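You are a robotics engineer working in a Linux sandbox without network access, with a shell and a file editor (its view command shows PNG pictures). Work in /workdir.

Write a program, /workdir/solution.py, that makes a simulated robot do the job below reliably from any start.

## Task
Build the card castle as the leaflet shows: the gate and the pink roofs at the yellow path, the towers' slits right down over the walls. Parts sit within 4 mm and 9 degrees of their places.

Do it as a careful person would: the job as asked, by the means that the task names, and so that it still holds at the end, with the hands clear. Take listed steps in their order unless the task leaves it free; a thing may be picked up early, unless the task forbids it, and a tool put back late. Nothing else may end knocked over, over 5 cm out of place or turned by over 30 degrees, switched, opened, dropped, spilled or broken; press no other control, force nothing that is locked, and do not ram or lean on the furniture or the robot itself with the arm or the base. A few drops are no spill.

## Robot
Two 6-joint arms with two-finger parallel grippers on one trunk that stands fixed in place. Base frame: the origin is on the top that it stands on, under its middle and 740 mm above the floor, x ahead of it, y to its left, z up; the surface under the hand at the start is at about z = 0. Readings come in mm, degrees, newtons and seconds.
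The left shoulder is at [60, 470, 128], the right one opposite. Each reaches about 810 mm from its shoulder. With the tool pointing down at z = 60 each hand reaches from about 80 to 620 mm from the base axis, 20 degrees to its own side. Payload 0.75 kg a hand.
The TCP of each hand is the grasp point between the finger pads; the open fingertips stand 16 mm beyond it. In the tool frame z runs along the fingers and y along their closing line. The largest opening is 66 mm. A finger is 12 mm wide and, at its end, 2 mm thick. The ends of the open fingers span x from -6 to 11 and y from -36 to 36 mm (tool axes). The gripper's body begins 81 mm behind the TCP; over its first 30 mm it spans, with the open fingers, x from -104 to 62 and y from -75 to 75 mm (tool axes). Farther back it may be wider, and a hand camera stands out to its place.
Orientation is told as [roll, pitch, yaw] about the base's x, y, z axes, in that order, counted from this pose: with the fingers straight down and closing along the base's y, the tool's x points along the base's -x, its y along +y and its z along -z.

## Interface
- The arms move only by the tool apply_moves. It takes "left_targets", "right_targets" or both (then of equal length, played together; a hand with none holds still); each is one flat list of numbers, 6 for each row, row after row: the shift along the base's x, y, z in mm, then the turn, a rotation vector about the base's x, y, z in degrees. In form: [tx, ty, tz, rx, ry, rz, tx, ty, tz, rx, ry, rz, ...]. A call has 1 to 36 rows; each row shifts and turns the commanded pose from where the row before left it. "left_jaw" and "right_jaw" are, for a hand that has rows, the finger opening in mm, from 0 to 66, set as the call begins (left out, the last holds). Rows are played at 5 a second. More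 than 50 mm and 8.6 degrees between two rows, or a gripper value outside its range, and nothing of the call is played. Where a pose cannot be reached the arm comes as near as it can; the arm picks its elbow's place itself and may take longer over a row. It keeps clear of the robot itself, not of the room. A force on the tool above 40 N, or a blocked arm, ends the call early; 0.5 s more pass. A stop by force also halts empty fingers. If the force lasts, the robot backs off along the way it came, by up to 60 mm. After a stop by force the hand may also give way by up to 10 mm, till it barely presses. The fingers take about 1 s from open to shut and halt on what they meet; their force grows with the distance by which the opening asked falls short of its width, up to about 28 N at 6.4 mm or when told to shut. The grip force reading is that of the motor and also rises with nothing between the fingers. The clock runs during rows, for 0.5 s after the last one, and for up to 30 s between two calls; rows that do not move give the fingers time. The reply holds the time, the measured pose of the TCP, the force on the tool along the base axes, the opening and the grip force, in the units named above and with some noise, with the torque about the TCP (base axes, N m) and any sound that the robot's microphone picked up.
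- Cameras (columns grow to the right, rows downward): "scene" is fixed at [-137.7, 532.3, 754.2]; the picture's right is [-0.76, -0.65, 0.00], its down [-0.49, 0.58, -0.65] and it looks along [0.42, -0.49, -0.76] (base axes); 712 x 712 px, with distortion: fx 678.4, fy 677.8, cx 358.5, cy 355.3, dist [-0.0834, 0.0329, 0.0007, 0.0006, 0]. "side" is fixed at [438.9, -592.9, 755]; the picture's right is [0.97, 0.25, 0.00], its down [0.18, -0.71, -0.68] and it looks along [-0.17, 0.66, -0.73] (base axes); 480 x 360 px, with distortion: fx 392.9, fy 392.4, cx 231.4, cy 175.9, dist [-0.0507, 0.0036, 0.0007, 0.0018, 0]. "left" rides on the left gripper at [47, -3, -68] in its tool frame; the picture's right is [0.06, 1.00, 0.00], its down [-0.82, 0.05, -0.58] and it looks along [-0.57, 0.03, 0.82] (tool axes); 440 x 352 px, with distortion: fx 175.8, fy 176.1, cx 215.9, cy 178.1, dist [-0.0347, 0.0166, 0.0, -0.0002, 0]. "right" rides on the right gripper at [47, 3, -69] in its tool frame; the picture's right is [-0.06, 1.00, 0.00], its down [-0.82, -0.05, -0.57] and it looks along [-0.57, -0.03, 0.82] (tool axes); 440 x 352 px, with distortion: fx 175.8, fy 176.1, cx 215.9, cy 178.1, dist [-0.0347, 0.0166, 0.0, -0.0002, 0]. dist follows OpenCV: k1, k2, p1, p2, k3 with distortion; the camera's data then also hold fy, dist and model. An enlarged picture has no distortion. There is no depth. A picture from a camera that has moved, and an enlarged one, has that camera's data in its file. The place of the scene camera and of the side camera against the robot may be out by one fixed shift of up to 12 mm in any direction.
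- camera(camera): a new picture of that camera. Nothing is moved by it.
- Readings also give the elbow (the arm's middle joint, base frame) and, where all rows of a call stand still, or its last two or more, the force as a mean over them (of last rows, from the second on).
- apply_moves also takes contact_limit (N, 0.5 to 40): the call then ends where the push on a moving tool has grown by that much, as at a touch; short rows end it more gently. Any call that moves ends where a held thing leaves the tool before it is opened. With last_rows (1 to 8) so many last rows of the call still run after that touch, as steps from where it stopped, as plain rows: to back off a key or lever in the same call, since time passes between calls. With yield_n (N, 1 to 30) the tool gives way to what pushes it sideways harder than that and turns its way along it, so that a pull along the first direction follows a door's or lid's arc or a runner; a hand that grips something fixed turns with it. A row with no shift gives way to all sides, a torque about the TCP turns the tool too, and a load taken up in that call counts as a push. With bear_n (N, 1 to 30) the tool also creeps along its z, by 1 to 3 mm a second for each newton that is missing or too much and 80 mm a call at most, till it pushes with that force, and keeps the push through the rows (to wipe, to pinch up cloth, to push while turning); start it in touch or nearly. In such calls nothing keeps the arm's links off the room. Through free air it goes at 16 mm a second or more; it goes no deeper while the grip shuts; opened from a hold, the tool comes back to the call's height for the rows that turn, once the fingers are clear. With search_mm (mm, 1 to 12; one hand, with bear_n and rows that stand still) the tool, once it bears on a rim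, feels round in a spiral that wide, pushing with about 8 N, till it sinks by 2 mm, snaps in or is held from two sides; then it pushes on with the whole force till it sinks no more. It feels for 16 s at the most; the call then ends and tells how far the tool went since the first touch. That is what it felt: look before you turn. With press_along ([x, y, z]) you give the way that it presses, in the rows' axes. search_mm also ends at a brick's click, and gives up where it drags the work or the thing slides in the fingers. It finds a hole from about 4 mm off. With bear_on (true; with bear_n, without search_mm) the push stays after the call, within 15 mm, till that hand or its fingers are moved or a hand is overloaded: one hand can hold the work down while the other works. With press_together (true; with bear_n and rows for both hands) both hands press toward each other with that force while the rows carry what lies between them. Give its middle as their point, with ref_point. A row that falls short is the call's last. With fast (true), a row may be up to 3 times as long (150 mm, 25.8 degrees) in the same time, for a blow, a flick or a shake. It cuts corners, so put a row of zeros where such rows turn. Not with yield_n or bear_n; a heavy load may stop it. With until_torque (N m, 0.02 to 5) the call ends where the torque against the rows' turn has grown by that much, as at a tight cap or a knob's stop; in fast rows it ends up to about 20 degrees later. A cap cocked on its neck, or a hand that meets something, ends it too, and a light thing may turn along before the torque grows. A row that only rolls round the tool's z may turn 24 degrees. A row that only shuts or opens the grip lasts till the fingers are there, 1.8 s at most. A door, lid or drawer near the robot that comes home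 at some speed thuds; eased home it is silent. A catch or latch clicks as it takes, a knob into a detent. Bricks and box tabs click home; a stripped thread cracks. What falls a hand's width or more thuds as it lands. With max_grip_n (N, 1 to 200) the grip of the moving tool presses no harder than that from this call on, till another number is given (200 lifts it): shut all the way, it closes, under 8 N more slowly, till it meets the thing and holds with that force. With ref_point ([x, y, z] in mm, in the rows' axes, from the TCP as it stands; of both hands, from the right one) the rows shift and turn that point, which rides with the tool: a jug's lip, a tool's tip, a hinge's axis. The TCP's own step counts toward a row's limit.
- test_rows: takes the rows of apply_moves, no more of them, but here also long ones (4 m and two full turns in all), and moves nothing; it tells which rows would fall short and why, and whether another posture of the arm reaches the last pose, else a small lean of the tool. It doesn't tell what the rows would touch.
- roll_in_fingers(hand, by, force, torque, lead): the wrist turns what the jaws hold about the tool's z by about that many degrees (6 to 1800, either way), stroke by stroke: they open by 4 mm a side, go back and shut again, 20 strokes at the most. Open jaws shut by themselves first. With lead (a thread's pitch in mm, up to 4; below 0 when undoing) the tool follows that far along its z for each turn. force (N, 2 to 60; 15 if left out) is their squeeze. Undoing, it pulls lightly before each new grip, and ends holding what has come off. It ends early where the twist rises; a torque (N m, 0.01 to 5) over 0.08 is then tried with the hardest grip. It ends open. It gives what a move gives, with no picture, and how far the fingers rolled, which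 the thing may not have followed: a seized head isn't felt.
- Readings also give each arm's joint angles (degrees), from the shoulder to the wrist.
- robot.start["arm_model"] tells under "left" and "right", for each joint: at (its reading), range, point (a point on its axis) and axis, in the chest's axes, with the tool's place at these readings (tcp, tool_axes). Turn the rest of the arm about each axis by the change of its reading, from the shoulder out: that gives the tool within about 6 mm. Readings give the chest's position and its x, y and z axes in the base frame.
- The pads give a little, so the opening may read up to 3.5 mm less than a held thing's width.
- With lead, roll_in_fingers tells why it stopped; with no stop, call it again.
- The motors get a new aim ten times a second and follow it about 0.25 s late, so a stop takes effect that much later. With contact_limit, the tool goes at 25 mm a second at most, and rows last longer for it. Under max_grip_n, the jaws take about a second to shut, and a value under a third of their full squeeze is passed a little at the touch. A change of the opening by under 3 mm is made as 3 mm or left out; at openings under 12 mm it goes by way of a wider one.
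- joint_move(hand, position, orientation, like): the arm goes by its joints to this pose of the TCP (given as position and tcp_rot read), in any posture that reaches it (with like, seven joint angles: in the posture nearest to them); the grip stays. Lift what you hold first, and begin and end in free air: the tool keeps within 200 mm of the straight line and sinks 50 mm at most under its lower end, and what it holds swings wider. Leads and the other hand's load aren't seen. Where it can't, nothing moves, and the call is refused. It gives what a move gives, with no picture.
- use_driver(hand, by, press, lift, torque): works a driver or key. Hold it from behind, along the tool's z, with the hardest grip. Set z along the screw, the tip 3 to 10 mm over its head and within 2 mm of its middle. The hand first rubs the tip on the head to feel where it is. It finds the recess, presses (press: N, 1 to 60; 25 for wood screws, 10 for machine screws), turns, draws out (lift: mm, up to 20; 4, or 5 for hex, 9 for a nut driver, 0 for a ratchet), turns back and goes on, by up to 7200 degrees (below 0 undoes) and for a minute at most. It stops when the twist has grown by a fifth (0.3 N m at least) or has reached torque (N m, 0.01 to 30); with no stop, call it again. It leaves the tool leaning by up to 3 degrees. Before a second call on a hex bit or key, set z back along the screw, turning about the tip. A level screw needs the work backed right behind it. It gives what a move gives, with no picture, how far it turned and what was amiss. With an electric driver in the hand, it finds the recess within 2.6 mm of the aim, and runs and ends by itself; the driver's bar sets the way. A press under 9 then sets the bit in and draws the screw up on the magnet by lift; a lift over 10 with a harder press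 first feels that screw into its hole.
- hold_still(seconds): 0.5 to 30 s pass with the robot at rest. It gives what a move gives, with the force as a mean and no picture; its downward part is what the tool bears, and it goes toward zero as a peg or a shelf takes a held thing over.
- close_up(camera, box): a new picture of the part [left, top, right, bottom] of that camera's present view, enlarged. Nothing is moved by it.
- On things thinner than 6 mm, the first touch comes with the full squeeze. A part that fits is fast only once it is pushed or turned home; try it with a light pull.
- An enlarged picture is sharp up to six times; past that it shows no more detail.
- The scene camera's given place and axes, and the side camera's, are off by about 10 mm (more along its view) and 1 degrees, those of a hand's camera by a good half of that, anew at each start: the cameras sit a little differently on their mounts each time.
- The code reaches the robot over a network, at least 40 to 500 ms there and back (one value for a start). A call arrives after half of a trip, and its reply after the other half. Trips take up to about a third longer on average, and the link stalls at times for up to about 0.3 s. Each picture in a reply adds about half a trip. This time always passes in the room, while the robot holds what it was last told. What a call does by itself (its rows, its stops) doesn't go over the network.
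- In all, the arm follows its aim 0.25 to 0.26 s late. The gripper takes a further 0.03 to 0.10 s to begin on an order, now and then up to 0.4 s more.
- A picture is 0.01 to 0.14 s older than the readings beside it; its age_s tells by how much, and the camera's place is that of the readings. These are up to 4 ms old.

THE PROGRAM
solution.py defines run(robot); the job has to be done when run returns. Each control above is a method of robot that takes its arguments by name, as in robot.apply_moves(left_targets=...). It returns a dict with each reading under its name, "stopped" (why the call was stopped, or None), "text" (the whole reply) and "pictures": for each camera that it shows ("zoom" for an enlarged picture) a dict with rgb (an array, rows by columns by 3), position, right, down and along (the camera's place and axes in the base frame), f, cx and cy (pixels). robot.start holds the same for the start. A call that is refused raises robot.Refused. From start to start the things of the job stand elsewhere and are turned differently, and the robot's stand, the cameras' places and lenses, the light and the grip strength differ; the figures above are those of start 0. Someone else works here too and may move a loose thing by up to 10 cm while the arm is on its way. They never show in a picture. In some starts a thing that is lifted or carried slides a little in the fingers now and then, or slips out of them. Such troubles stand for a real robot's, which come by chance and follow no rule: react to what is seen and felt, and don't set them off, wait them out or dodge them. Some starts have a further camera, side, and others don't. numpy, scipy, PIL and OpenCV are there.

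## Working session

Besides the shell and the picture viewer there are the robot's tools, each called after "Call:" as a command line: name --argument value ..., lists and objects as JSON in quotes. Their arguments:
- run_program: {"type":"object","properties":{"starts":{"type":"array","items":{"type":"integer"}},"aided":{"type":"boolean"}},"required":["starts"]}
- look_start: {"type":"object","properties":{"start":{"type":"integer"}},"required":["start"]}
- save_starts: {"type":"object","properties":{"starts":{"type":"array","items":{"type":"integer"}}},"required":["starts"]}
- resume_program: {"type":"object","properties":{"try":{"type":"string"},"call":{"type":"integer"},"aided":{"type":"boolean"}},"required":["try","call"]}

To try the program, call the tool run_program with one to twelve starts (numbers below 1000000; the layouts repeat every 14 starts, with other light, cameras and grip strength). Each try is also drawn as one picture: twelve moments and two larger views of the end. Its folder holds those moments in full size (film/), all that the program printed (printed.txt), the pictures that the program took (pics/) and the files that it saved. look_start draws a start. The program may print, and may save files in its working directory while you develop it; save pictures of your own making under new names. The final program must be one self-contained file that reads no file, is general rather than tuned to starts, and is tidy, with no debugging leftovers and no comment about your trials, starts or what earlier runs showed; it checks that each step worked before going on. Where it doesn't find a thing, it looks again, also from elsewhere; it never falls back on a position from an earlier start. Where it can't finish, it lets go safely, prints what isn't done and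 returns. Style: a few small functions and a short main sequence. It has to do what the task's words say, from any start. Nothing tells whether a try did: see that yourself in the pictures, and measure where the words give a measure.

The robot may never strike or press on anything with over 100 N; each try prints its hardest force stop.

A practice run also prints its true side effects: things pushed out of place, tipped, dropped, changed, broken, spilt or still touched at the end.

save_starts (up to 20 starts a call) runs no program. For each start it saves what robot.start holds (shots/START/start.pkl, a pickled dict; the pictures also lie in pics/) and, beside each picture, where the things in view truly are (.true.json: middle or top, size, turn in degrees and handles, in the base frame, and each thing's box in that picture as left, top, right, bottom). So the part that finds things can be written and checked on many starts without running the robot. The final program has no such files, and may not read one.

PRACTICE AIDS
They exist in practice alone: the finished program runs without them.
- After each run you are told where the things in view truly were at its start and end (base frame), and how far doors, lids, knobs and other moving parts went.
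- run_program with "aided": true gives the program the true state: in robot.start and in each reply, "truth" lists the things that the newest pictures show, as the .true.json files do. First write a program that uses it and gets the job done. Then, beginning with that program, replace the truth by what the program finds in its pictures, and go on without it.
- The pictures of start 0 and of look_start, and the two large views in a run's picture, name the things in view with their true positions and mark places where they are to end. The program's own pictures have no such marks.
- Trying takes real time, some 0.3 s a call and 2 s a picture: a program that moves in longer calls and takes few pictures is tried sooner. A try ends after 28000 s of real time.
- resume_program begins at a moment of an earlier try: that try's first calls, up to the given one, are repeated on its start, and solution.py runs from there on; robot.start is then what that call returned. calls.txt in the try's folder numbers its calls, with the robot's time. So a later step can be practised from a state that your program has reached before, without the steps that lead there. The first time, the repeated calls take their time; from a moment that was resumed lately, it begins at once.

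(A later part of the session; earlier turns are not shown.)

View /workdir/shots/0/pics/000_scene.png

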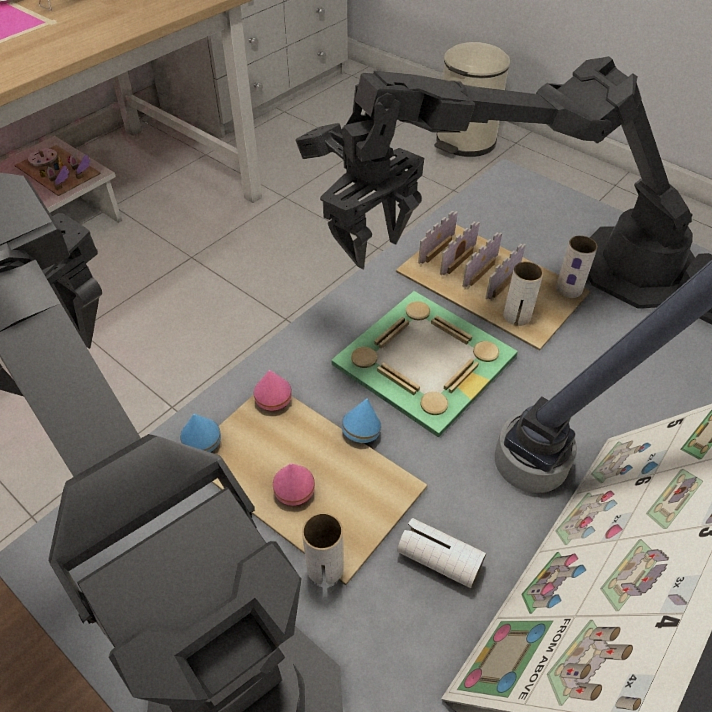

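```bash
cd /workdir; cat > show_true.py <<'E'
import json,sys,glob,pickle
for s in map(int,sys.argv[1:]):
    th={}
    for f in glob.glob(f'shots/{s}/pics/*.true.json'):
        for t in json.load(open(f))['things']:
            th[(t['name'],tuple(t['centre']))]=t
    st=pickle.load(open(f'shots/{s}/start.pkl','rb'))
    print('== start',s,list(st['pictures']), 'L',st['left_position'],'R',st['right_position'], 'scene',st['pictures']['scene']['position'],st['pictures']['scene']['rgb'].shape, st['pictures']['scene']['f'])
    for k in sorted(th): 
        t=th[k]; print('  ',t['name'],t['centre'],t['size'],'yaw',t['yaw'],'tilt',t['tilt'],t['foot_top_z'], {a:b for a,b in t.items() if a not in('name','centre','size','yaw','tilt','foot_top_z','box')} or '')
E
python3 show_true.py 0 1 2 3 4 5 6 7 8 9 10 11 12 13
python3 -c "
from PIL import Image
for k in range(4):
    im=Image.new('RGB',(1424,1424))
    for i in range(4):
        s=k*4+i
        if s<14: im.paste(Image.open(f'shots/{s}/pics/000_scene.png'),((i%2)*712,(i//2)*712))
    im.save(f'/tmp/m{k}.png')
"
```

```text
== start 0 ['scene', 'right', 'left', 'side'] L [313.2, 415.3, 336.5] R [288.7, -8.5, 211.7] scene [-137.7  532.3  754.2] (712, 712, 3) 678.4
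   blue tower roof [202.0, 112.0, 36.0] [52.0, 52.0, 65.0] yaw -134.0 tilt 13 [-5.0, 76.0] 
   blue tower roof [353.0, 271.0, 39.0] [52.0, 52.0, 65.0] yaw -75.0 tilt 0 [6.0, 71.0] 
   castle base [216.0, -49.0, 10.0] [200.0, 200.0, 20.0] yaw -91.0 tilt 0 [0.0, 20.0] 
   castle wall [215.0, -263.0, 38.0] [106.0, 3.0, 64.0] yaw 91.0 tilt 0 [6.0, 70.0] 
   castle wall [260.0, -262.0, 38.0] [106.0, 3.0, 64.0] yaw 91.0 tilt 0 [6.0, 70.0] 
   castle wall [350.0, -261.0, 38.0] [106.0, 3.0, 64.0] yaw 91.0 tilt 0 [6.0, 70.0] 
   gate wall [305.0, -262.0, 38.0] [106.0, 3.0, 64.0] yaw 91.0 tilt 0 [6.0, 70.0] 
   pink tower roof [207.0, 243.0, 39.0] [52.0, 52.0, 65.0] yaw -67.0 tilt 0 [6.0, 71.0] 
   pink tower roof [331.0, 156.0, 39.0] [52.0, 52.0, 65.0] yaw -110.0 tilt 0 [6.0, 71.0] 
   slit tower [10.0, 195.0, 22.0] [44.0, 44.0, 95.0] yaw -78.0 tilt 90 [0.0, 44.0] 
   slit tower [107.0, 293.0, 54.0] [44.0, 44.0, 95.0] yaw 130.0 tilt 0 [6.0, 101.0] 
   slit tower [125.0, -329.0, 54.0] [44.0, 44.0, 95.0] yaw -120.0 tilt 0 [6.0, 101.0] 
   slit tower [158.0, -217.0, 54.0] [44.0, 44.0, 95.0] yaw 116.0 tilt 0 [6.0, 101.0] 
   tower board [219.0, 214.0, 3.0] [170.0, 280.0, 6.0] yaw 92.0 tilt 0 [0.0, 6.0] 
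   wall board [235.0, -263.0, 10.0] [170.0, 280.0, 20.0] yaw 91.0 tilt 0 [0.0, 20.0] 
== start 1 ['scene', 'right', 'left', 'side'] L [395.5, 469.4, 203.2] R [309.8, -451.3, 306.8] scene [-506.2 -479.5  787.9] (712, 712, 3) 818.6
   blue tower roof [28.0, -286.0, 39.0] [52.0, 52.0, 65.0] yaw 79.0 tilt 0 [6.0, 71.0] 
   blue tower roof [133.0, -218.0, 39.0] [52.0, 52.0, 65.0] yaw 79.0 tilt 0 [6.0, 71.0] 
   castle base [210.0, -4.0, 10.0] [200.0, 200.0, 20.0] yaw -92.0 tilt 0 [0.0, 20.0] 
   castle leaflet [443.0, -105.0, 133.0] [420.0, 193.0, 265.0] yaw -94.0 tilt 0 [0.0, 265.0] 
   castle wall [10.0, 200.0, 38.0] [106.0, 3.0, 64.0] yaw -90.0 tilt 0 [6.0, 70.0] 
   castle wall [100.0, 200.0, 38.0] [106.0, 3.0, 64.0] yaw -90.0 tilt 0 [6.0, 70.0] 
   castle wall [145.0, 200.0, 38.0] [106.0, 3.0, 64.0] yaw -90.0 tilt 0 [6.0, 70.0] 
   coin chute [330.0, -695.0, 46.0] [284.0, 48.0, 92.0] yaw 180.0 tilt 0 [0.0, 92.0] 
   gate wall [55.0, 200.0, 38.0] [106.0, 3.0, 64.0] yaw -90.0 tilt 0 [6.0, 70.0] 
   pink tower roof [44.0, -201.0, 39.0] [52.0, 52.0, 65.0] yaw 79.0 tilt 0 [6.0, 71.0] 
   pink tower roof [153.0, -305.0, 39.0] [52.0, 52.0, 65.0] yaw -18.0 tilt 0 [6.0, 71.0] 
   slit tower [239.0, 270.0, 54.0] [44.0, 44.0, 95.0] yaw -45.0 tilt 0 [6.0, 101.0] 
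   slit tower [257.0, 141.0, 54.0] [44.0, 44.0, 95.0] yaw 93.0 tilt 0 [6.0, 101.0] 
   slit tower [307.0, -313.0, 44.0] [44.0, 44.0, 95.0] yaw -93.0 tilt 58 [-1.0, 88.0] 
   slit tower [309.0, -152.0, 22.0] [44.0, 44.0, 95.0] yaw 158.0 tilt 90 [-7.0, 51.0] 
   tower board [125.0, -260.0, 3.0] [170.0, 280.0, 6.0] yaw -101.0 tilt 0 [0.0, 6.0] 
== start 2 ['scene', 'right', 'left', 'side'] L [396.8, 469.3, 282.5] R [318.6, -435.0, 287.6] scene [-494.   733.2 1157.4] (712, 712, 3) 646.5
   blue tower roof [25.0, -323.0, 39.0] [52.0, 52.0, 65.0] yaw 20.0 tilt 0 [6.0, 71.0] 
   blue tower roof [129.0, -187.0, 39.0] [52.0, 52.0, 65.0] yaw -76.0 tilt 0 [6.0, 71.0] 
   castle base [160.0, -30.0, 10.0] [200.0, 200.0, 20.0] yaw -90.0 tilt 0 [0.0, 20.0] 
   castle leaflet [438.0, -56.0, 133.0] [420.0, 193.0, 265.0] yaw -83.0 tilt 0 [0.0, 265.0] 
   castle wall [-4.0, 220.0, 38.0] [106.0, 3.0, 64.0] yaw -95.0 tilt 0 [6.0, 70.0] 
   castle wall [85.0, 212.0, 38.0] [106.0, 3.0, 64.0] yaw -95.0 tilt 0 [6.0, 70.0] 
   castle wall [130.0, 208.0, 38.0] [106.0, 3.0, 64.0] yaw -95.0 tilt 0 [6.0, 70.0] 
   coin chute [330.0, -695.0, 46.0] [284.0, 48.0, 92.0] yaw 180.0 tilt 0 [0.0, 92.0] 
   gate wall [40.0, 216.0, 38.0] [106.0, 3.0, 64.0] yaw -95.0 tilt 0 [6.0, 70.0] 
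   pink tower roof [7.0, -214.0, 39.0] [52.0, 52.0, 65.0] yaw 101.0 tilt 0 [6.0, 71.0] 
   pink tower roof [135.0, -324.0, 39.0] [52.0, 52.0, 65.0] yaw 130.0 tilt 0 [6.0, 71.0] 
   slit tower [138.0, 78.0, 33.0] [44.0, 44.0, 95.0] yaw -8.0 tilt 75 [-6.0, 72.0] 
   slit tower [211.0, -174.0, 54.0] [44.0, 44.0, 95.0] yaw -111.0 tilt 0 [6.0, 101.0] 
   slit tower [211.0, 283.0, 54.0] [44.0, 44.0, 95.0] yaw -130.0 tilt 0 [6.0, 101.0] 
   slit tower [318.0, -292.0, 22.0] [44.0, 44.0, 95.0] yaw -86.0 tilt 90 [-9.0, 53.0] 
   tower board [110.0, -258.0, 3.0] [170.0, 280.0, 6.0] yaw -89.0 tilt 0 [0.0, 6.0] 
== start 3 ['scene', 'right', 'left', 'side'] L [396.5, 469.5, 283.2] R [275.9, -430.8, 288.6] scene [-137.4 -565.7  935.8] (712, 712, 3) 669.5
   blue tower roof [26.0, -288.0, 39.0] [52.0, 52.0, 65.0] yaw -60.0 tilt 0 [6.0, 71.0] 
   blue tower roof [152.0, -215.0, 39.0] [52.0, 52.0, 65.0] yaw 83.0 tilt 0 [6.0, 71.0] 
   castle base [201.0, -26.0, 10.0] [200.0, 200.0, 20.0] yaw -92.0 tilt 0 [0.0, 20.0] 
   castle leaflet [443.0, -65.0, 133.0] [420.0, 193.0, 265.0] yaw -90.0 tilt 0 [0.0, 265.0] 
   castle wall [-1.0, 220.0, 38.0] [106.0, 3.0, 64.0] yaw -93.0 tilt 0 [6.0, 70.0] 
   castle wall [89.0, 216.0, 38.0] [106.0, 3.0, 64.0] yaw -93.0 tilt 0 [6.0, 70.0] 
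   castle wall [134.0, 214.0, 38.0] [106.0, 3.0, 64.0] yaw -93.0 tilt 0 [6.0, 70.0] 
   coin chute [330.0, -695.0, 46.0] [284.0, 48.0, 92.0] yaw -180.0 tilt 0 [0.0, 92.0] 
   gate wall [44.0, 218.0, 38.0] [106.0, 3.0, 64.0] yaw -93.0 tilt 0 [6.0, 70.0] 
   pink tower roof [36.0, -179.0, 39.0] [52.0, 52.0, 65.0] yaw -73.0 tilt 0 [6.0, 71.0] 
   pink tower roof [142.0, -301.0, 39.0] [52.0, 52.0, 65.0] yaw 83.0 tilt 0 [6.0, 71.0] 
   slit tower [201.0, 281.0, 54.0] [44.0, 44.0, 95.0] yaw -106.0 tilt 0 [6.0, 101.0] 
   slit tower [209.0, 144.0, 54.0] [44.0, 44.0, 95.0] yaw 170.0 tilt 0 [6.0, 101.0] 
   slit tower [248.0, -195.0, 54.0] [44.0, 44.0, 95.0] yaw 52.0 tilt 0 [6.0, 101.0] 
   slit tower [273.0, -325.0, 54.0] [44.0, 44.0, 95.0] yaw 22.0 tilt 0 [6.0, 101.0] 
   tower board [147.0, -258.0, 3.0] [170.0, 280.0, 6.0] yaw -97.0 tilt 0 [0.0, 6.0] 
== start 4 ['scene', 'right', 'left', 'side'] L [396.6, 470.6, 282.4] R [300.4, -376.0, 286.9] scene [-151.3 -601.   836.9] (712, 712, 3) 638.3
   blue tower roof [2.0, -288.0, 39.0] [52.0, 52.0, 65.0] yaw -18.0 tilt 0 [6.0, 71.0] 
   blue tower roof [125.0, -120.0, 36.0] [52.0, 52.0, 65.0] yaw -176.0 tilt 21 [-5.0, 78.0] 
   castle base [182.0, 39.0, 10.0] [200.0, 200.0, 20.0] yaw -89.0 tilt 0 [0.0, 20.0] 
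   castle wall [-10.0, 262.0, 38.0] [106.0, 3.0, 64.0] yaw -94.0 tilt 0 [6.0, 70.0] 
   castle wall [80.0, 255.0, 38.0] [106.0, 3.0, 64.0] yaw -94.0 tilt 0 [6.0, 70.0] 
   castle wall [125.0, 252.0, 38.0] [106.0, 3.0, 64.0] yaw -94.0 tilt 0 [6.0, 70.0] 
   coin chute [330.0, -645.0, 46.0] [284.0, 48.0, 92.0] yaw 180.0 tilt 0 [0.0, 92.0] 
   gate wall [35.0, 258.0, 38.0] [106.0, 3.0, 64.0] yaw -94.0 tilt 0 [6.0, 70.0] 
   pink tower roof [3.0, -152.0, 39.0] [52.0, 52.0, 65.0] yaw -32.0 tilt 0 [6.0, 71.0] 
   pink tower roof [117.0, -260.0, 39.0] [52.0, 52.0, 65.0] yaw 84.0 tilt 0 [6.0, 71.0] 
   slit tower [160.0, 359.0, 50.0] [44.0, 44.0, 95.0] yaw -141.0 tilt 9 [-1.0, 102.0] 
   slit tower [186.0, -257.0, 54.0] [44.0, 44.0, 95.0] yaw -103.0 tilt 0 [6.0, 101.0] 
   slit tower [232.0, 218.0, 54.0] [44.0, 44.0, 95.0] yaw 59.0 tilt 0 [6.0, 101.0] 
   slit tower [244.0, -189.0, 54.0] [44.0, 44.0, 95.0] yaw -57.0 tilt 0 [6.0, 101.0] 
   tower board [122.0, -217.0, 3.0] [170.0, 280.0, 6.0] yaw -96.0 tilt 0 [0.0, 6.0] 
== start 5 ['scene', 'right', 'left', 'side'] L [396.1, 469.6, 270.3] R [317.8, -430.1, 275.9] scene [-400.5  488.3  912.2] (712, 712, 3) 656.5
   blue tower roof [-8.0, -290.0, 39.0] [52.0, 52.0, 65.0] yaw 96.0 tilt 0 [6.0, 71.0] 
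   blue tower roof [125.0, -167.0, 39.0] [52.0, 52.0, 65.0] yaw 90.0 tilt 0 [6.0, 71.0] 
   castle base [166.0, 21.0, 10.0] [200.0, 200.0, 20.0] yaw -87.0 tilt 0 [0.0, 20.0] 
   castle leaflet [470.0, -90.0, 133.0] [420.0, 193.0, 265.0] yaw -85.0 tilt 0 [0.0, 265.0] 
   castle wall [10.0, 251.0, 38.0] [106.0, 3.0, 64.0] yaw -85.0 tilt 0 [6.0, 70.0] 
   castle wall [99.0, 259.0, 38.0] [106.0, 3.0, 64.0] yaw -85.0 tilt 0 [6.0, 70.0] 
   castle wall [144.0, 263.0, 38.0] [106.0, 3.0, 64.0] yaw -85.0 tilt 0 [6.0, 70.0] 
   coin chute [330.0, -645.0, 46.0] [284.0, 48.0, 92.0] yaw -180.0 tilt 0 [0.0, 92.0] 
   gate wall [54.0, 255.0, 38.0] [106.0, 3.0, 64.0] yaw -85.0 tilt 0 [6.0, 70.0] 
   pink tower roof [13.0, -168.0, 39.0] [52.0, 52.0, 65.0] yaw 106.0 tilt 0 [6.0, 71.0] 
   pink tower roof [136.0, -308.0, 36.0] [52.0, 52.0, 65.0] yaw 5.0 tilt 17 [-3.0, 76.0] 
   slit tower [189.0, 336.0, 54.0] [44.0, 44.0, 95.0] yaw 81.0 tilt 0 [6.0, 101.0] 
   slit tower [195.0, 246.0, 54.0] [44.0, 44.0, 95.0] yaw 18.0 tilt 0 [6.0, 101.0] 
   slit tower [217.0, -368.0, 22.0] [44.0, 44.0, 95.0] yaw 3.0 tilt 90 [-9.0, 53.0] 
   slit tower [320.0, -85.0, 22.0] [44.0, 44.0, 95.0] yaw 100.0 tilt 90 [-9.0, 53.0] 
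   tower board [125.0, -210.0, 3.0] [170.0, 280.0, 6.0] yaw -90.0 tilt 0 [0.0, 6.0] 
== start 6 ['scene', 'right', 'left', 'side'] L [397.3, 471.0, 288.0] R [282.9, -358.9, 293.3] scene [-548.7  937.4  902.3] (712, 712, 3) 660.3
   blue tower roof [16.0, -285.0, 36.0] [52.0, 52.0, 65.0] yaw 112.0 tilt 17 [-5.0, 78.0] 
   blue tower roof [153.0, -163.0, 39.0] [52.0, 52.0, 65.0] yaw 82.0 tilt 0 [6.0, 71.0] 
   castle base [166.0, 26.0, 10.0] [200.0, 200.0, 20.0] yaw -90.0 tilt 0 [0.0, 20.0] 
   castle wall [29.0, 265.0, 38.0] [106.0, 3.0, 64.0] yaw -90.0 tilt 0 [6.0, 70.0] 
   castle wall [119.0, 264.0, 38.0] [106.0, 3.0, 64.0] yaw -90.0 tilt 0 [6.0, 70.0] 
   castle wall [164.0, 264.0, 38.0] [106.0, 3.0, 64.0] yaw -90.0 tilt 0 [6.0, 70.0] 
   coin chute [330.0, -645.0, 46.0] [284.0, 48.0, 92.0] yaw 180.0 tilt 0 [0.0, 92.0] 
   gate wall [74.0, 264.0, 38.0] [106.0, 3.0, 64.0] yaw -90.0 tilt 0 [6.0, 70.0] 
   pink tower roof [20.0, -148.0, 39.0] [52.0, 52.0, 65.0] yaw -84.0 tilt 0 [6.0, 71.0] 
   pink tower roof [140.0, -248.0, 39.0] [52.0, 52.0, 65.0] yaw 82.0 tilt 0 [6.0, 71.0] 
   slit tower [209.0, 192.0, 54.0] [44.0, 44.0, 95.0] yaw -135.0 tilt 0 [6.0, 101.0] 
   slit tower [217.0, 312.0, 54.0] [44.0, 44.0, 95.0] yaw 156.0 tilt 0 [6.0, 101.0] 
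   slit tower [256.0, -259.0, 54.0] [44.0, 44.0, 95.0] yaw -142.0 tilt 0 [6.0, 101.0] 
   slit tower [258.0, -146.0, 54.0] [44.0, 44.0, 95.0] yaw 157.0 tilt 0 [6.0, 101.0] 
   tower board [147.0, -205.0, 3.0] [170.0, 280.0, 6.0] yaw -98.0 tilt 0 [0.0, 6.0] 
   wall board [144.0, 264.0, 10.0] [170.0, 280.0, 20.0] yaw -90.0 tilt 0 [0.0, 20.0] 
== start 7 ['scene', 'right', 'left', 'side'] L [332.5, 472.3, 250.5] R [395.6, -469.8, 203.0] scene [  486.1 -1006.3   918.5] (712, 712, 3) 871.2
   blue tower roof [171.0, 227.0, 39.0] [52.0, 52.0, 65.0] yaw -92.0 tilt 0 [6.0, 71.0] 
   blue tower roof [284.0, 319.0, 39.0] [52.0, 52.0, 65.0] yaw 40.0 tilt 0 [6.0, 71.0] 
   castle base [192.0, 28.0, 10.0] [200.0, 200.0, 20.0] yaw 79.0 tilt 0 [0.0, 20.0] 
   castle wall [155.0, -200.0, 38.0] [106.0, 3.0, 64.0] yaw 90.0 tilt 0 [6.0, 70.0] 
   castle wall [200.0, -200.0, 38.0] [106.0, 3.0, 64.0] yaw 90.0 tilt 0 [6.0, 70.0] 
   castle wall [290.0, -200.0, 38.0] [106.0, 3.0, 64.0] yaw 90.0 tilt 0 [6.0, 70.0] 
   gate wall [245.0, -200.0, 38.0] [106.0, 3.0, 64.0] yaw 90.0 tilt 0 [6.0, 70.0] 
   pink tower roof [178.0, 326.0, 39.0] [52.0, 52.0, 65.0] yaw 26.0 tilt 0 [6.0, 71.0] 
   pink tower roof [299.0, 231.0, 39.0] [52.0, 52.0, 65.0] yaw -49.0 tilt 0 [6.0, 71.0] 
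   slit tower [-42.0, 274.0, 22.0] [44.0, 44.0, 95.0] yaw -97.0 tilt 90 [-4.0, 48.0] 
   slit tower [37.0, -135.0, 54.0] [44.0, 44.0, 95.0] yaw -165.0 tilt 0 [6.0, 101.0] 
   slit tower [43.0, 233.0, 54.0] [44.0, 44.0, 95.0] yaw -164.0 tilt 0 [6.0, 101.0] 
   slit tower [101.0, -330.0, 48.0] [44.0, 44.0, 95.0] yaw 141.0 tilt 0 [0.0, 95.0] 
   tower board [173.0, 270.0, 3.0] [170.0, 280.0, 6.0] yaw 88.0 tilt 0 [0.0, 6.0] 
   wall board [175.0, -200.0, 10.0] [170.0, 280.0, 20.0] yaw 90.0 tilt 0 [0.0, 20.0] 
== start 8 ['scene', 'right', 'left', 'side'] L [395.1, 469.8, 203.4] R [344.8, -485.9, 329.8] scene [123.  610.1 955.1] (712, 712, 3) 659.4
   blue tower roof [-17.0, -288.0, 36.0] [52.0, 52.0, 65.0] yaw -43.0 tilt 17 [-6.0, 78.0] 
   blue tower roof [143.0, -200.0, 39.0] [52.0, 52.0, 65.0] yaw -97.0 tilt 0 [6.0, 71.0] 
   castle base [169.0, -32.0, 10.0] [200.0, 200.0, 20.0] yaw -93.0 tilt 0 [0.0, 20.0] 
   castle wall [32.0, 182.0, 38.0] [106.0, 3.0, 64.0] yaw -87.0 tilt 0 [6.0, 70.0] 
   castle wall [122.0, 187.0, 38.0] [106.0, 3.0, 64.0] yaw -87.0 tilt 0 [6.0, 70.0] 
   castle wall [167.0, 189.0, 38.0] [106.0, 3.0, 64.0] yaw -87.0 tilt 0 [6.0, 70.0] 
   coin chute [330.0, -695.0, 46.0] [284.0, 48.0, 92.0] yaw -180.0 tilt 0 [0.0, 92.0] 
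   gate wall [77.0, 184.0, 38.0] [106.0, 3.0, 64.0] yaw -87.0 tilt 0 [6.0, 70.0] 
   pink tower roof [6.0, -196.0, 39.0] [52.0, 52.0, 65.0] yaw 75.0 tilt 0 [6.0, 71.0] 
   pink tower roof [166.0, -272.0, 39.0] [52.0, 52.0, 65.0] yaw 96.0 tilt 0 [6.0, 71.0] 
   slit tower [216.0, 168.0, 54.0] [44.0, 44.0, 95.0] yaw -19.0 tilt 0 [6.0, 101.0] 
   slit tower [235.0, -191.0, 54.0] [44.0, 44.0, 95.0] yaw 2.0 tilt 0 [6.0, 101.0] 
   slit tower [236.0, 327.0, 48.0] [44.0, 44.0, 95.0] yaw -120.0 tilt 0 [0.0, 95.0] 
   slit tower [248.0, -318.0, 54.0] [44.0, 44.0, 95.0] yaw 156.0 tilt 0 [6.0, 101.0] 
   tower board [137.0, -263.0, 3.0] [170.0, 280.0, 6.0] yaw -93.0 tilt 0 [0.0, 6.0] 
   wall board [147.0, 188.0, 10.0] [170.0, 280.0, 20.0] yaw -87.0 tilt 0 [0.0, 20.0] 
== start 9 ['scene', 'right', 'left', 'side'] L [395.4, 469.3, 203.2] R [282.4, -428.2, 326.3] scene [-455.   528.9  792.6] (712, 712, 3) 600.3
   blue tower roof [-17.0, -263.0, 36.0] [52.0, 52.0, 65.0] yaw 0.0 tilt 18 [-4.0, 76.0] 
   blue tower roof [150.0, -190.0, 39.0] [52.0, 52.0, 65.0] yaw 81.0 tilt 0 [6.0, 71.0] 
   castle base [181.0, 2.0, 10.0] [200.0, 200.0, 20.0] yaw -93.0 tilt 0 [0.0, 20.0] 
   castle wall [42.0, 208.0, 38.0] [106.0, 3.0, 64.0] yaw -87.0 tilt 0 [6.0, 70.0] 
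   castle wall [132.0, 213.0, 38.0] [106.0, 3.0, 64.0] yaw -87.0 tilt 0 [6.0, 70.0] 
   castle wall [177.0, 215.0, 38.0] [106.0, 3.0, 64.0] yaw -87.0 tilt 0 [6.0, 70.0] 
   coin chute [330.0, -645.0, 46.0] [284.0, 48.0, 92.0] yaw -180.0 tilt 0 [0.0, 92.0] 
   gate wall [87.0, 210.0, 38.0] [106.0, 3.0, 64.0] yaw -87.0 tilt 0 [6.0, 70.0] 
   pink tower roof [21.0, -141.0, 39.0] [52.0, 52.0, 65.0] yaw 20.0 tilt 0 [6.0, 71.0] 
   pink tower roof [136.0, -275.0, 39.0] [52.0, 52.0, 65.0] yaw 81.0 tilt 0 [6.0, 71.0] 
   slit tower [198.0, 372.0, 48.0] [44.0, 44.0, 95.0] yaw -21.0 tilt 0 [0.0, 95.0] 
   slit tower [213.0, -270.0, 54.0] [44.0, 44.0, 95.0] yaw -101.0 tilt 0 [6.0, 101.0] 
   slit tower [265.0, 186.0, 54.0] [44.0, 44.0, 95.0] yaw 48.0 tilt 0 [6.0, 101.0] 
   slit tower [275.0, -210.0, 54.0] [44.0, 44.0, 95.0] yaw 21.0 tilt 0 [6.0, 101.0] 
   tower board [143.0, -232.0, 3.0] [170.0, 280.0, 6.0] yaw -99.0 tilt 0 [0.0, 6.0] 
   wall board [157.0, 214.0, 10.0] [170.0, 280.0, 20.0] yaw -87.0 tilt 0 [0.0, 20.0] 
== start 10 ['scene', 'right', 'left', 'side'] L [395.4, 470.9, 203.5] R [352.8, -378.3, 306.1] scene [-701.1 -722.4  892.3] (712, 712, 3) 871.2
   blue tower roof [14.0, -282.0, 39.0] [52.0, 52.0, 65.0] yaw 0.0 tilt 0 [6.0, 71.0] 
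   blue tower roof [148.0, -222.0, 39.0] [52.0, 52.0, 65.0] yaw 85.0 tilt 0 [6.0, 71.0] 
   castle base [184.0, -7.0, 10.0] [200.0, 200.0, 20.0] yaw -91.0 tilt 0 [0.0, 20.0] 
   castle leaflet [461.0, -93.0, 133.0] [420.0, 193.0, 265.0] yaw -96.0 tilt 0 [0.0, 265.0] 
   castle wall [42.0, 218.0, 38.0] [106.0, 3.0, 64.0] yaw -94.0 tilt 0 [6.0, 70.0] 
   castle wall [132.0, 211.0, 38.0] [106.0, 3.0, 64.0] yaw -94.0 tilt 0 [6.0, 70.0] 
   castle wall [177.0, 208.0, 38.0] [106.0, 3.0, 64.0] yaw -94.0 tilt 0 [6.0, 70.0] 
   gate wall [87.0, 215.0, 38.0] [106.0, 3.0, 64.0] yaw -94.0 tilt 0 [6.0, 70.0] 
   pink tower roof [0.0, -174.0, 36.0] [52.0, 52.0, 65.0] yaw -8.0 tilt 20 [-4.0, 76.0] 
   pink tower roof [145.0, -345.0, 39.0] [52.0, 52.0, 65.0] yaw -26.0 tilt 0 [6.0, 71.0] 
   slit tower [217.0, 152.0, 54.0] [44.0, 44.0, 95.0] yaw -13.0 tilt 0 [6.0, 101.0] 
   slit tower [224.0, -122.0, 31.0] [44.0, 44.0, 95.0] yaw 7.0 tilt 78 [-8.0, 71.0] 
   slit tower [226.0, -305.0, 54.0] [44.0, 44.0, 95.0] yaw -118.0 tilt 0 [6.0, 101.0] 
   slit tower [236.0, 273.0, 54.0] [44.0, 44.0, 95.0] yaw 144.0 tilt 0 [6.0, 101.0] 
   tower board [144.0, -264.0, 3.0] [170.0, 280.0, 6.0] yaw -95.0 tilt 0 [0.0, 6.0] 
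   wall board [157.0, 210.0, 10.0] [170.0, 280.0, 20.0] yaw -94.0 tilt 0 [0.0, 20.0] 
== start 11 ['scene', 'right', 'left', 'side'] L [395.1, 469.9, 203.1] R [339.3, -453.8, 322.0] scene [-249.1 -571.3  914.5] (712, 712, 3) 642.8
   blue tower roof [2.0, -330.0, 39.0] [52.0, 52.0, 65.0] yaw 5.0 tilt 0 [6.0, 71.0] 
   blue tower roof [105.0, -212.0, 39.0] [52.0, 52.0, 65.0] yaw 89.0 tilt 0 [6.0, 71.0] 
   castle base [173.0, -42.0, 10.0] [200.0, 200.0, 20.0] yaw 85.0 tilt 0 [0.0, 20.0] 
   castle wall [-7.0, 201.0, 38.0] [106.0, 3.0, 64.0] yaw -90.0 tilt 0 [6.0, 70.0] 
   castle wall [83.0, 202.0, 38.0] [106.0, 3.0, 64.0] yaw -90.0 tilt 0 [6.0, 70.0] 
   castle wall [128.0, 202.0, 38.0] [106.0, 3.0, 64.0] yaw -90.0 tilt 0 [6.0, 70.0] 
   coin chute [330.0, -695.0, 46.0] [284.0, 48.0, 92.0] yaw -180.0 tilt 0 [0.0, 92.0] 
   gate wall [38.0, 201.0, 38.0] [106.0, 3.0, 64.0] yaw -90.0 tilt 0 [6.0, 70.0] 
   pink tower roof [7.0, -256.0, 39.0] [52.0, 52.0, 65.0] yaw -172.0 tilt 0 [6.0, 71.0] 
   pink tower roof [104.0, -298.0, 39.0] [52.0, 52.0, 65.0] yaw 89.0 tilt 0 [6.0, 71.0] 
   slit tower [168.0, -290.0, 54.0] [44.0, 44.0, 95.0] yaw -5.0 tilt 0 [6.0, 101.0] 
   slit tower [190.0, 285.0, 54.0] [44.0, 44.0, 95.0] yaw 29.0 tilt 0 [6.0, 101.0] 
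   slit tower [204.0, 160.0, 54.0] [44.0, 44.0, 95.0] yaw 110.0 tilt 0 [6.0, 101.0] 
   slit tower [212.0, -204.0, 54.0] [44.0, 44.0, 95.0] yaw -147.0 tilt 0 [6.0, 101.0] 
   tower board [104.0, -255.0, 3.0] [170.0, 280.0, 6.0] yaw -91.0 tilt 0 [0.0, 6.0] 
   wall board [108.0, 202.0, 10.0] [170.0, 280.0, 20.0] yaw -90.0 tilt 0 [0.0, 20.0] 
== start 12 ['scene', 'right', 'left', 'side'] L [395.8, 470.3, 253.6] R [348.8, -363.1, 259.1] scene [-558.6 -492.9 1224.4] (712, 712, 3) 871.2
   blue tower roof [4.0, -257.0, 39.0] [52.0, 52.0, 65.0] yaw -32.0 tilt 0 [6.0, 71.0] 
   blue tower roof [125.0, -167.0, 39.0] [52.0, 52.0, 65.0] yaw 90.0 tilt 0 [6.0, 71.0] 
   castle base [160.0, 20.0, 10.0] [200.0, 200.0, 20.0] yaw -90.0 tilt 0 [0.0, 20.0] 
   castle leaflet [432.0, 4.0, 133.0] [420.0, 193.0, 265.0] yaw -105.0 tilt 0 [0.0, 265.0] 
   castle wall [6.0, 235.0, 38.0] [106.0, 3.0, 64.0] yaw -85.0 tilt 0 [6.0, 70.0] 
   castle wall [95.0, 243.0, 38.0] [106.0, 3.0, 64.0] yaw -85.0 tilt 0 [6.0, 70.0] 
   castle wall [140.0, 247.0, 38.0] [106.0, 3.0, 64.0] yaw -85.0 tilt 0 [6.0, 70.0] 
   coin chute [330.0, -645.0, 46.0] [284.0, 48.0, 92.0] yaw 180.0 tilt 0 [0.0, 92.0] 
   gate wall [51.0, 239.0, 38.0] [106.0, 3.0, 64.0] yaw -85.0 tilt 0 [6.0, 70.0] 
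   pink tower roof [44.0, -112.0, 36.0] [52.0, 52.0, 65.0] yaw 4.0 tilt 17 [-3.0, 75.0] 
   pink tower roof [125.0, -253.0, 39.0] [52.0, 52.0, 65.0] yaw 90.0 tilt 0 [6.0, 71.0] 
   slit tower [198.0, -82.0, 34.0] [44.0, 44.0, 95.0] yaw 173.0 tilt 75 [0.0, 67.0] 
   slit tower [227.0, 173.0, 54.0] [44.0, 44.0, 95.0] yaw 120.0 tilt 0 [6.0, 101.0] 
   slit tower [228.0, 409.0, 22.0] [44.0, 44.0, 95.0] yaw -163.0 tilt 90 [-9.0, 53.0] 
   slit tower [251.0, -370.0, 22.0] [44.0, 44.0, 95.0] yaw 22.0 tilt 90 [-6.0, 50.0] 
   tower board [125.0, -210.0, 3.0] [170.0, 280.0, 6.0] yaw -90.0 tilt 0 [0.0, 6.0] 
== start 13 ['scene', 'right', 'left', 'side'] L [396.2, 469.7, 271.7] R [353.9, -432.2, 277.1] scene [-330.2  732.2  702. ] (712, 712, 3) 478.4
   blue tower roof [3.0, -309.0, 39.0] [52.0, 52.0, 65.0] yaw -45.0 tilt 0 [6.0, 71.0] 
   blue tower roof [134.0, -193.0, 39.0] [52.0, 52.0, 65.0] yaw -53.0 tilt 0 [6.0, 71.0] 
   castle base [184.0, -36.0, 10.0] [200.0, 200.0, 20.0] yaw -91.0 tilt 0 [0.0, 20.0] 
   castle leaflet [509.0, -66.0, 133.0] [420.0, 193.0, 265.0] yaw -84.0 tilt 0 [0.0, 265.0] 
   castle wall [11.0, 210.0, 38.0] [106.0, 3.0, 64.0] yaw -92.0 tilt 0 [6.0, 70.0] 
   castle wall [101.0, 206.0, 38.0] [106.0, 3.0, 64.0] yaw -92.0 tilt 0 [6.0, 70.0] 
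   castle wall [146.0, 204.0, 38.0] [106.0, 3.0, 64.0] yaw -92.0 tilt 0 [6.0, 70.0] 
   coin chute [330.0, -695.0, 46.0] [284.0, 48.0, 92.0] yaw 180.0 tilt 0 [0.0, 92.0] 
   gate wall [56.0, 208.0, 38.0] [106.0, 3.0, 64.0] yaw -92.0 tilt 0 [6.0, 70.0] 
   pink tower roof [22.0, -195.0, 39.0] [52.0, 52.0, 65.0] yaw -159.0 tilt 0 [6.0, 71.0] 
   pink tower roof [134.0, -275.0, 39.0] [52.0, 52.0, 65.0] yaw 173.0 tilt 0 [6.0, 71.0] 
   slit tower [212.0, -214.0, 54.0] [44.0, 44.0, 95.0] yaw -17.0 tilt 0 [6.0, 101.0] 
   slit tower [219.0, 276.0, 54.0] [44.0, 44.0, 95.0] yaw 19.0 tilt 0 [6.0, 101.0] 
   slit tower [255.0, -325.0, 54.0] [44.0, 44.0, 95.0] yaw 166.0 tilt 0 [6.0, 101.0] 
   slit tower [360.0, 99.0, 22.0] [44.0, 44.0, 95.0] yaw 29.0 tilt 90 [-5.0, 49.0] 
   tower board [135.0, -256.0, 3.0] [170.0, 280.0, 6.0] yaw -88.0 tilt 0 [0.0, 6.0] 
```

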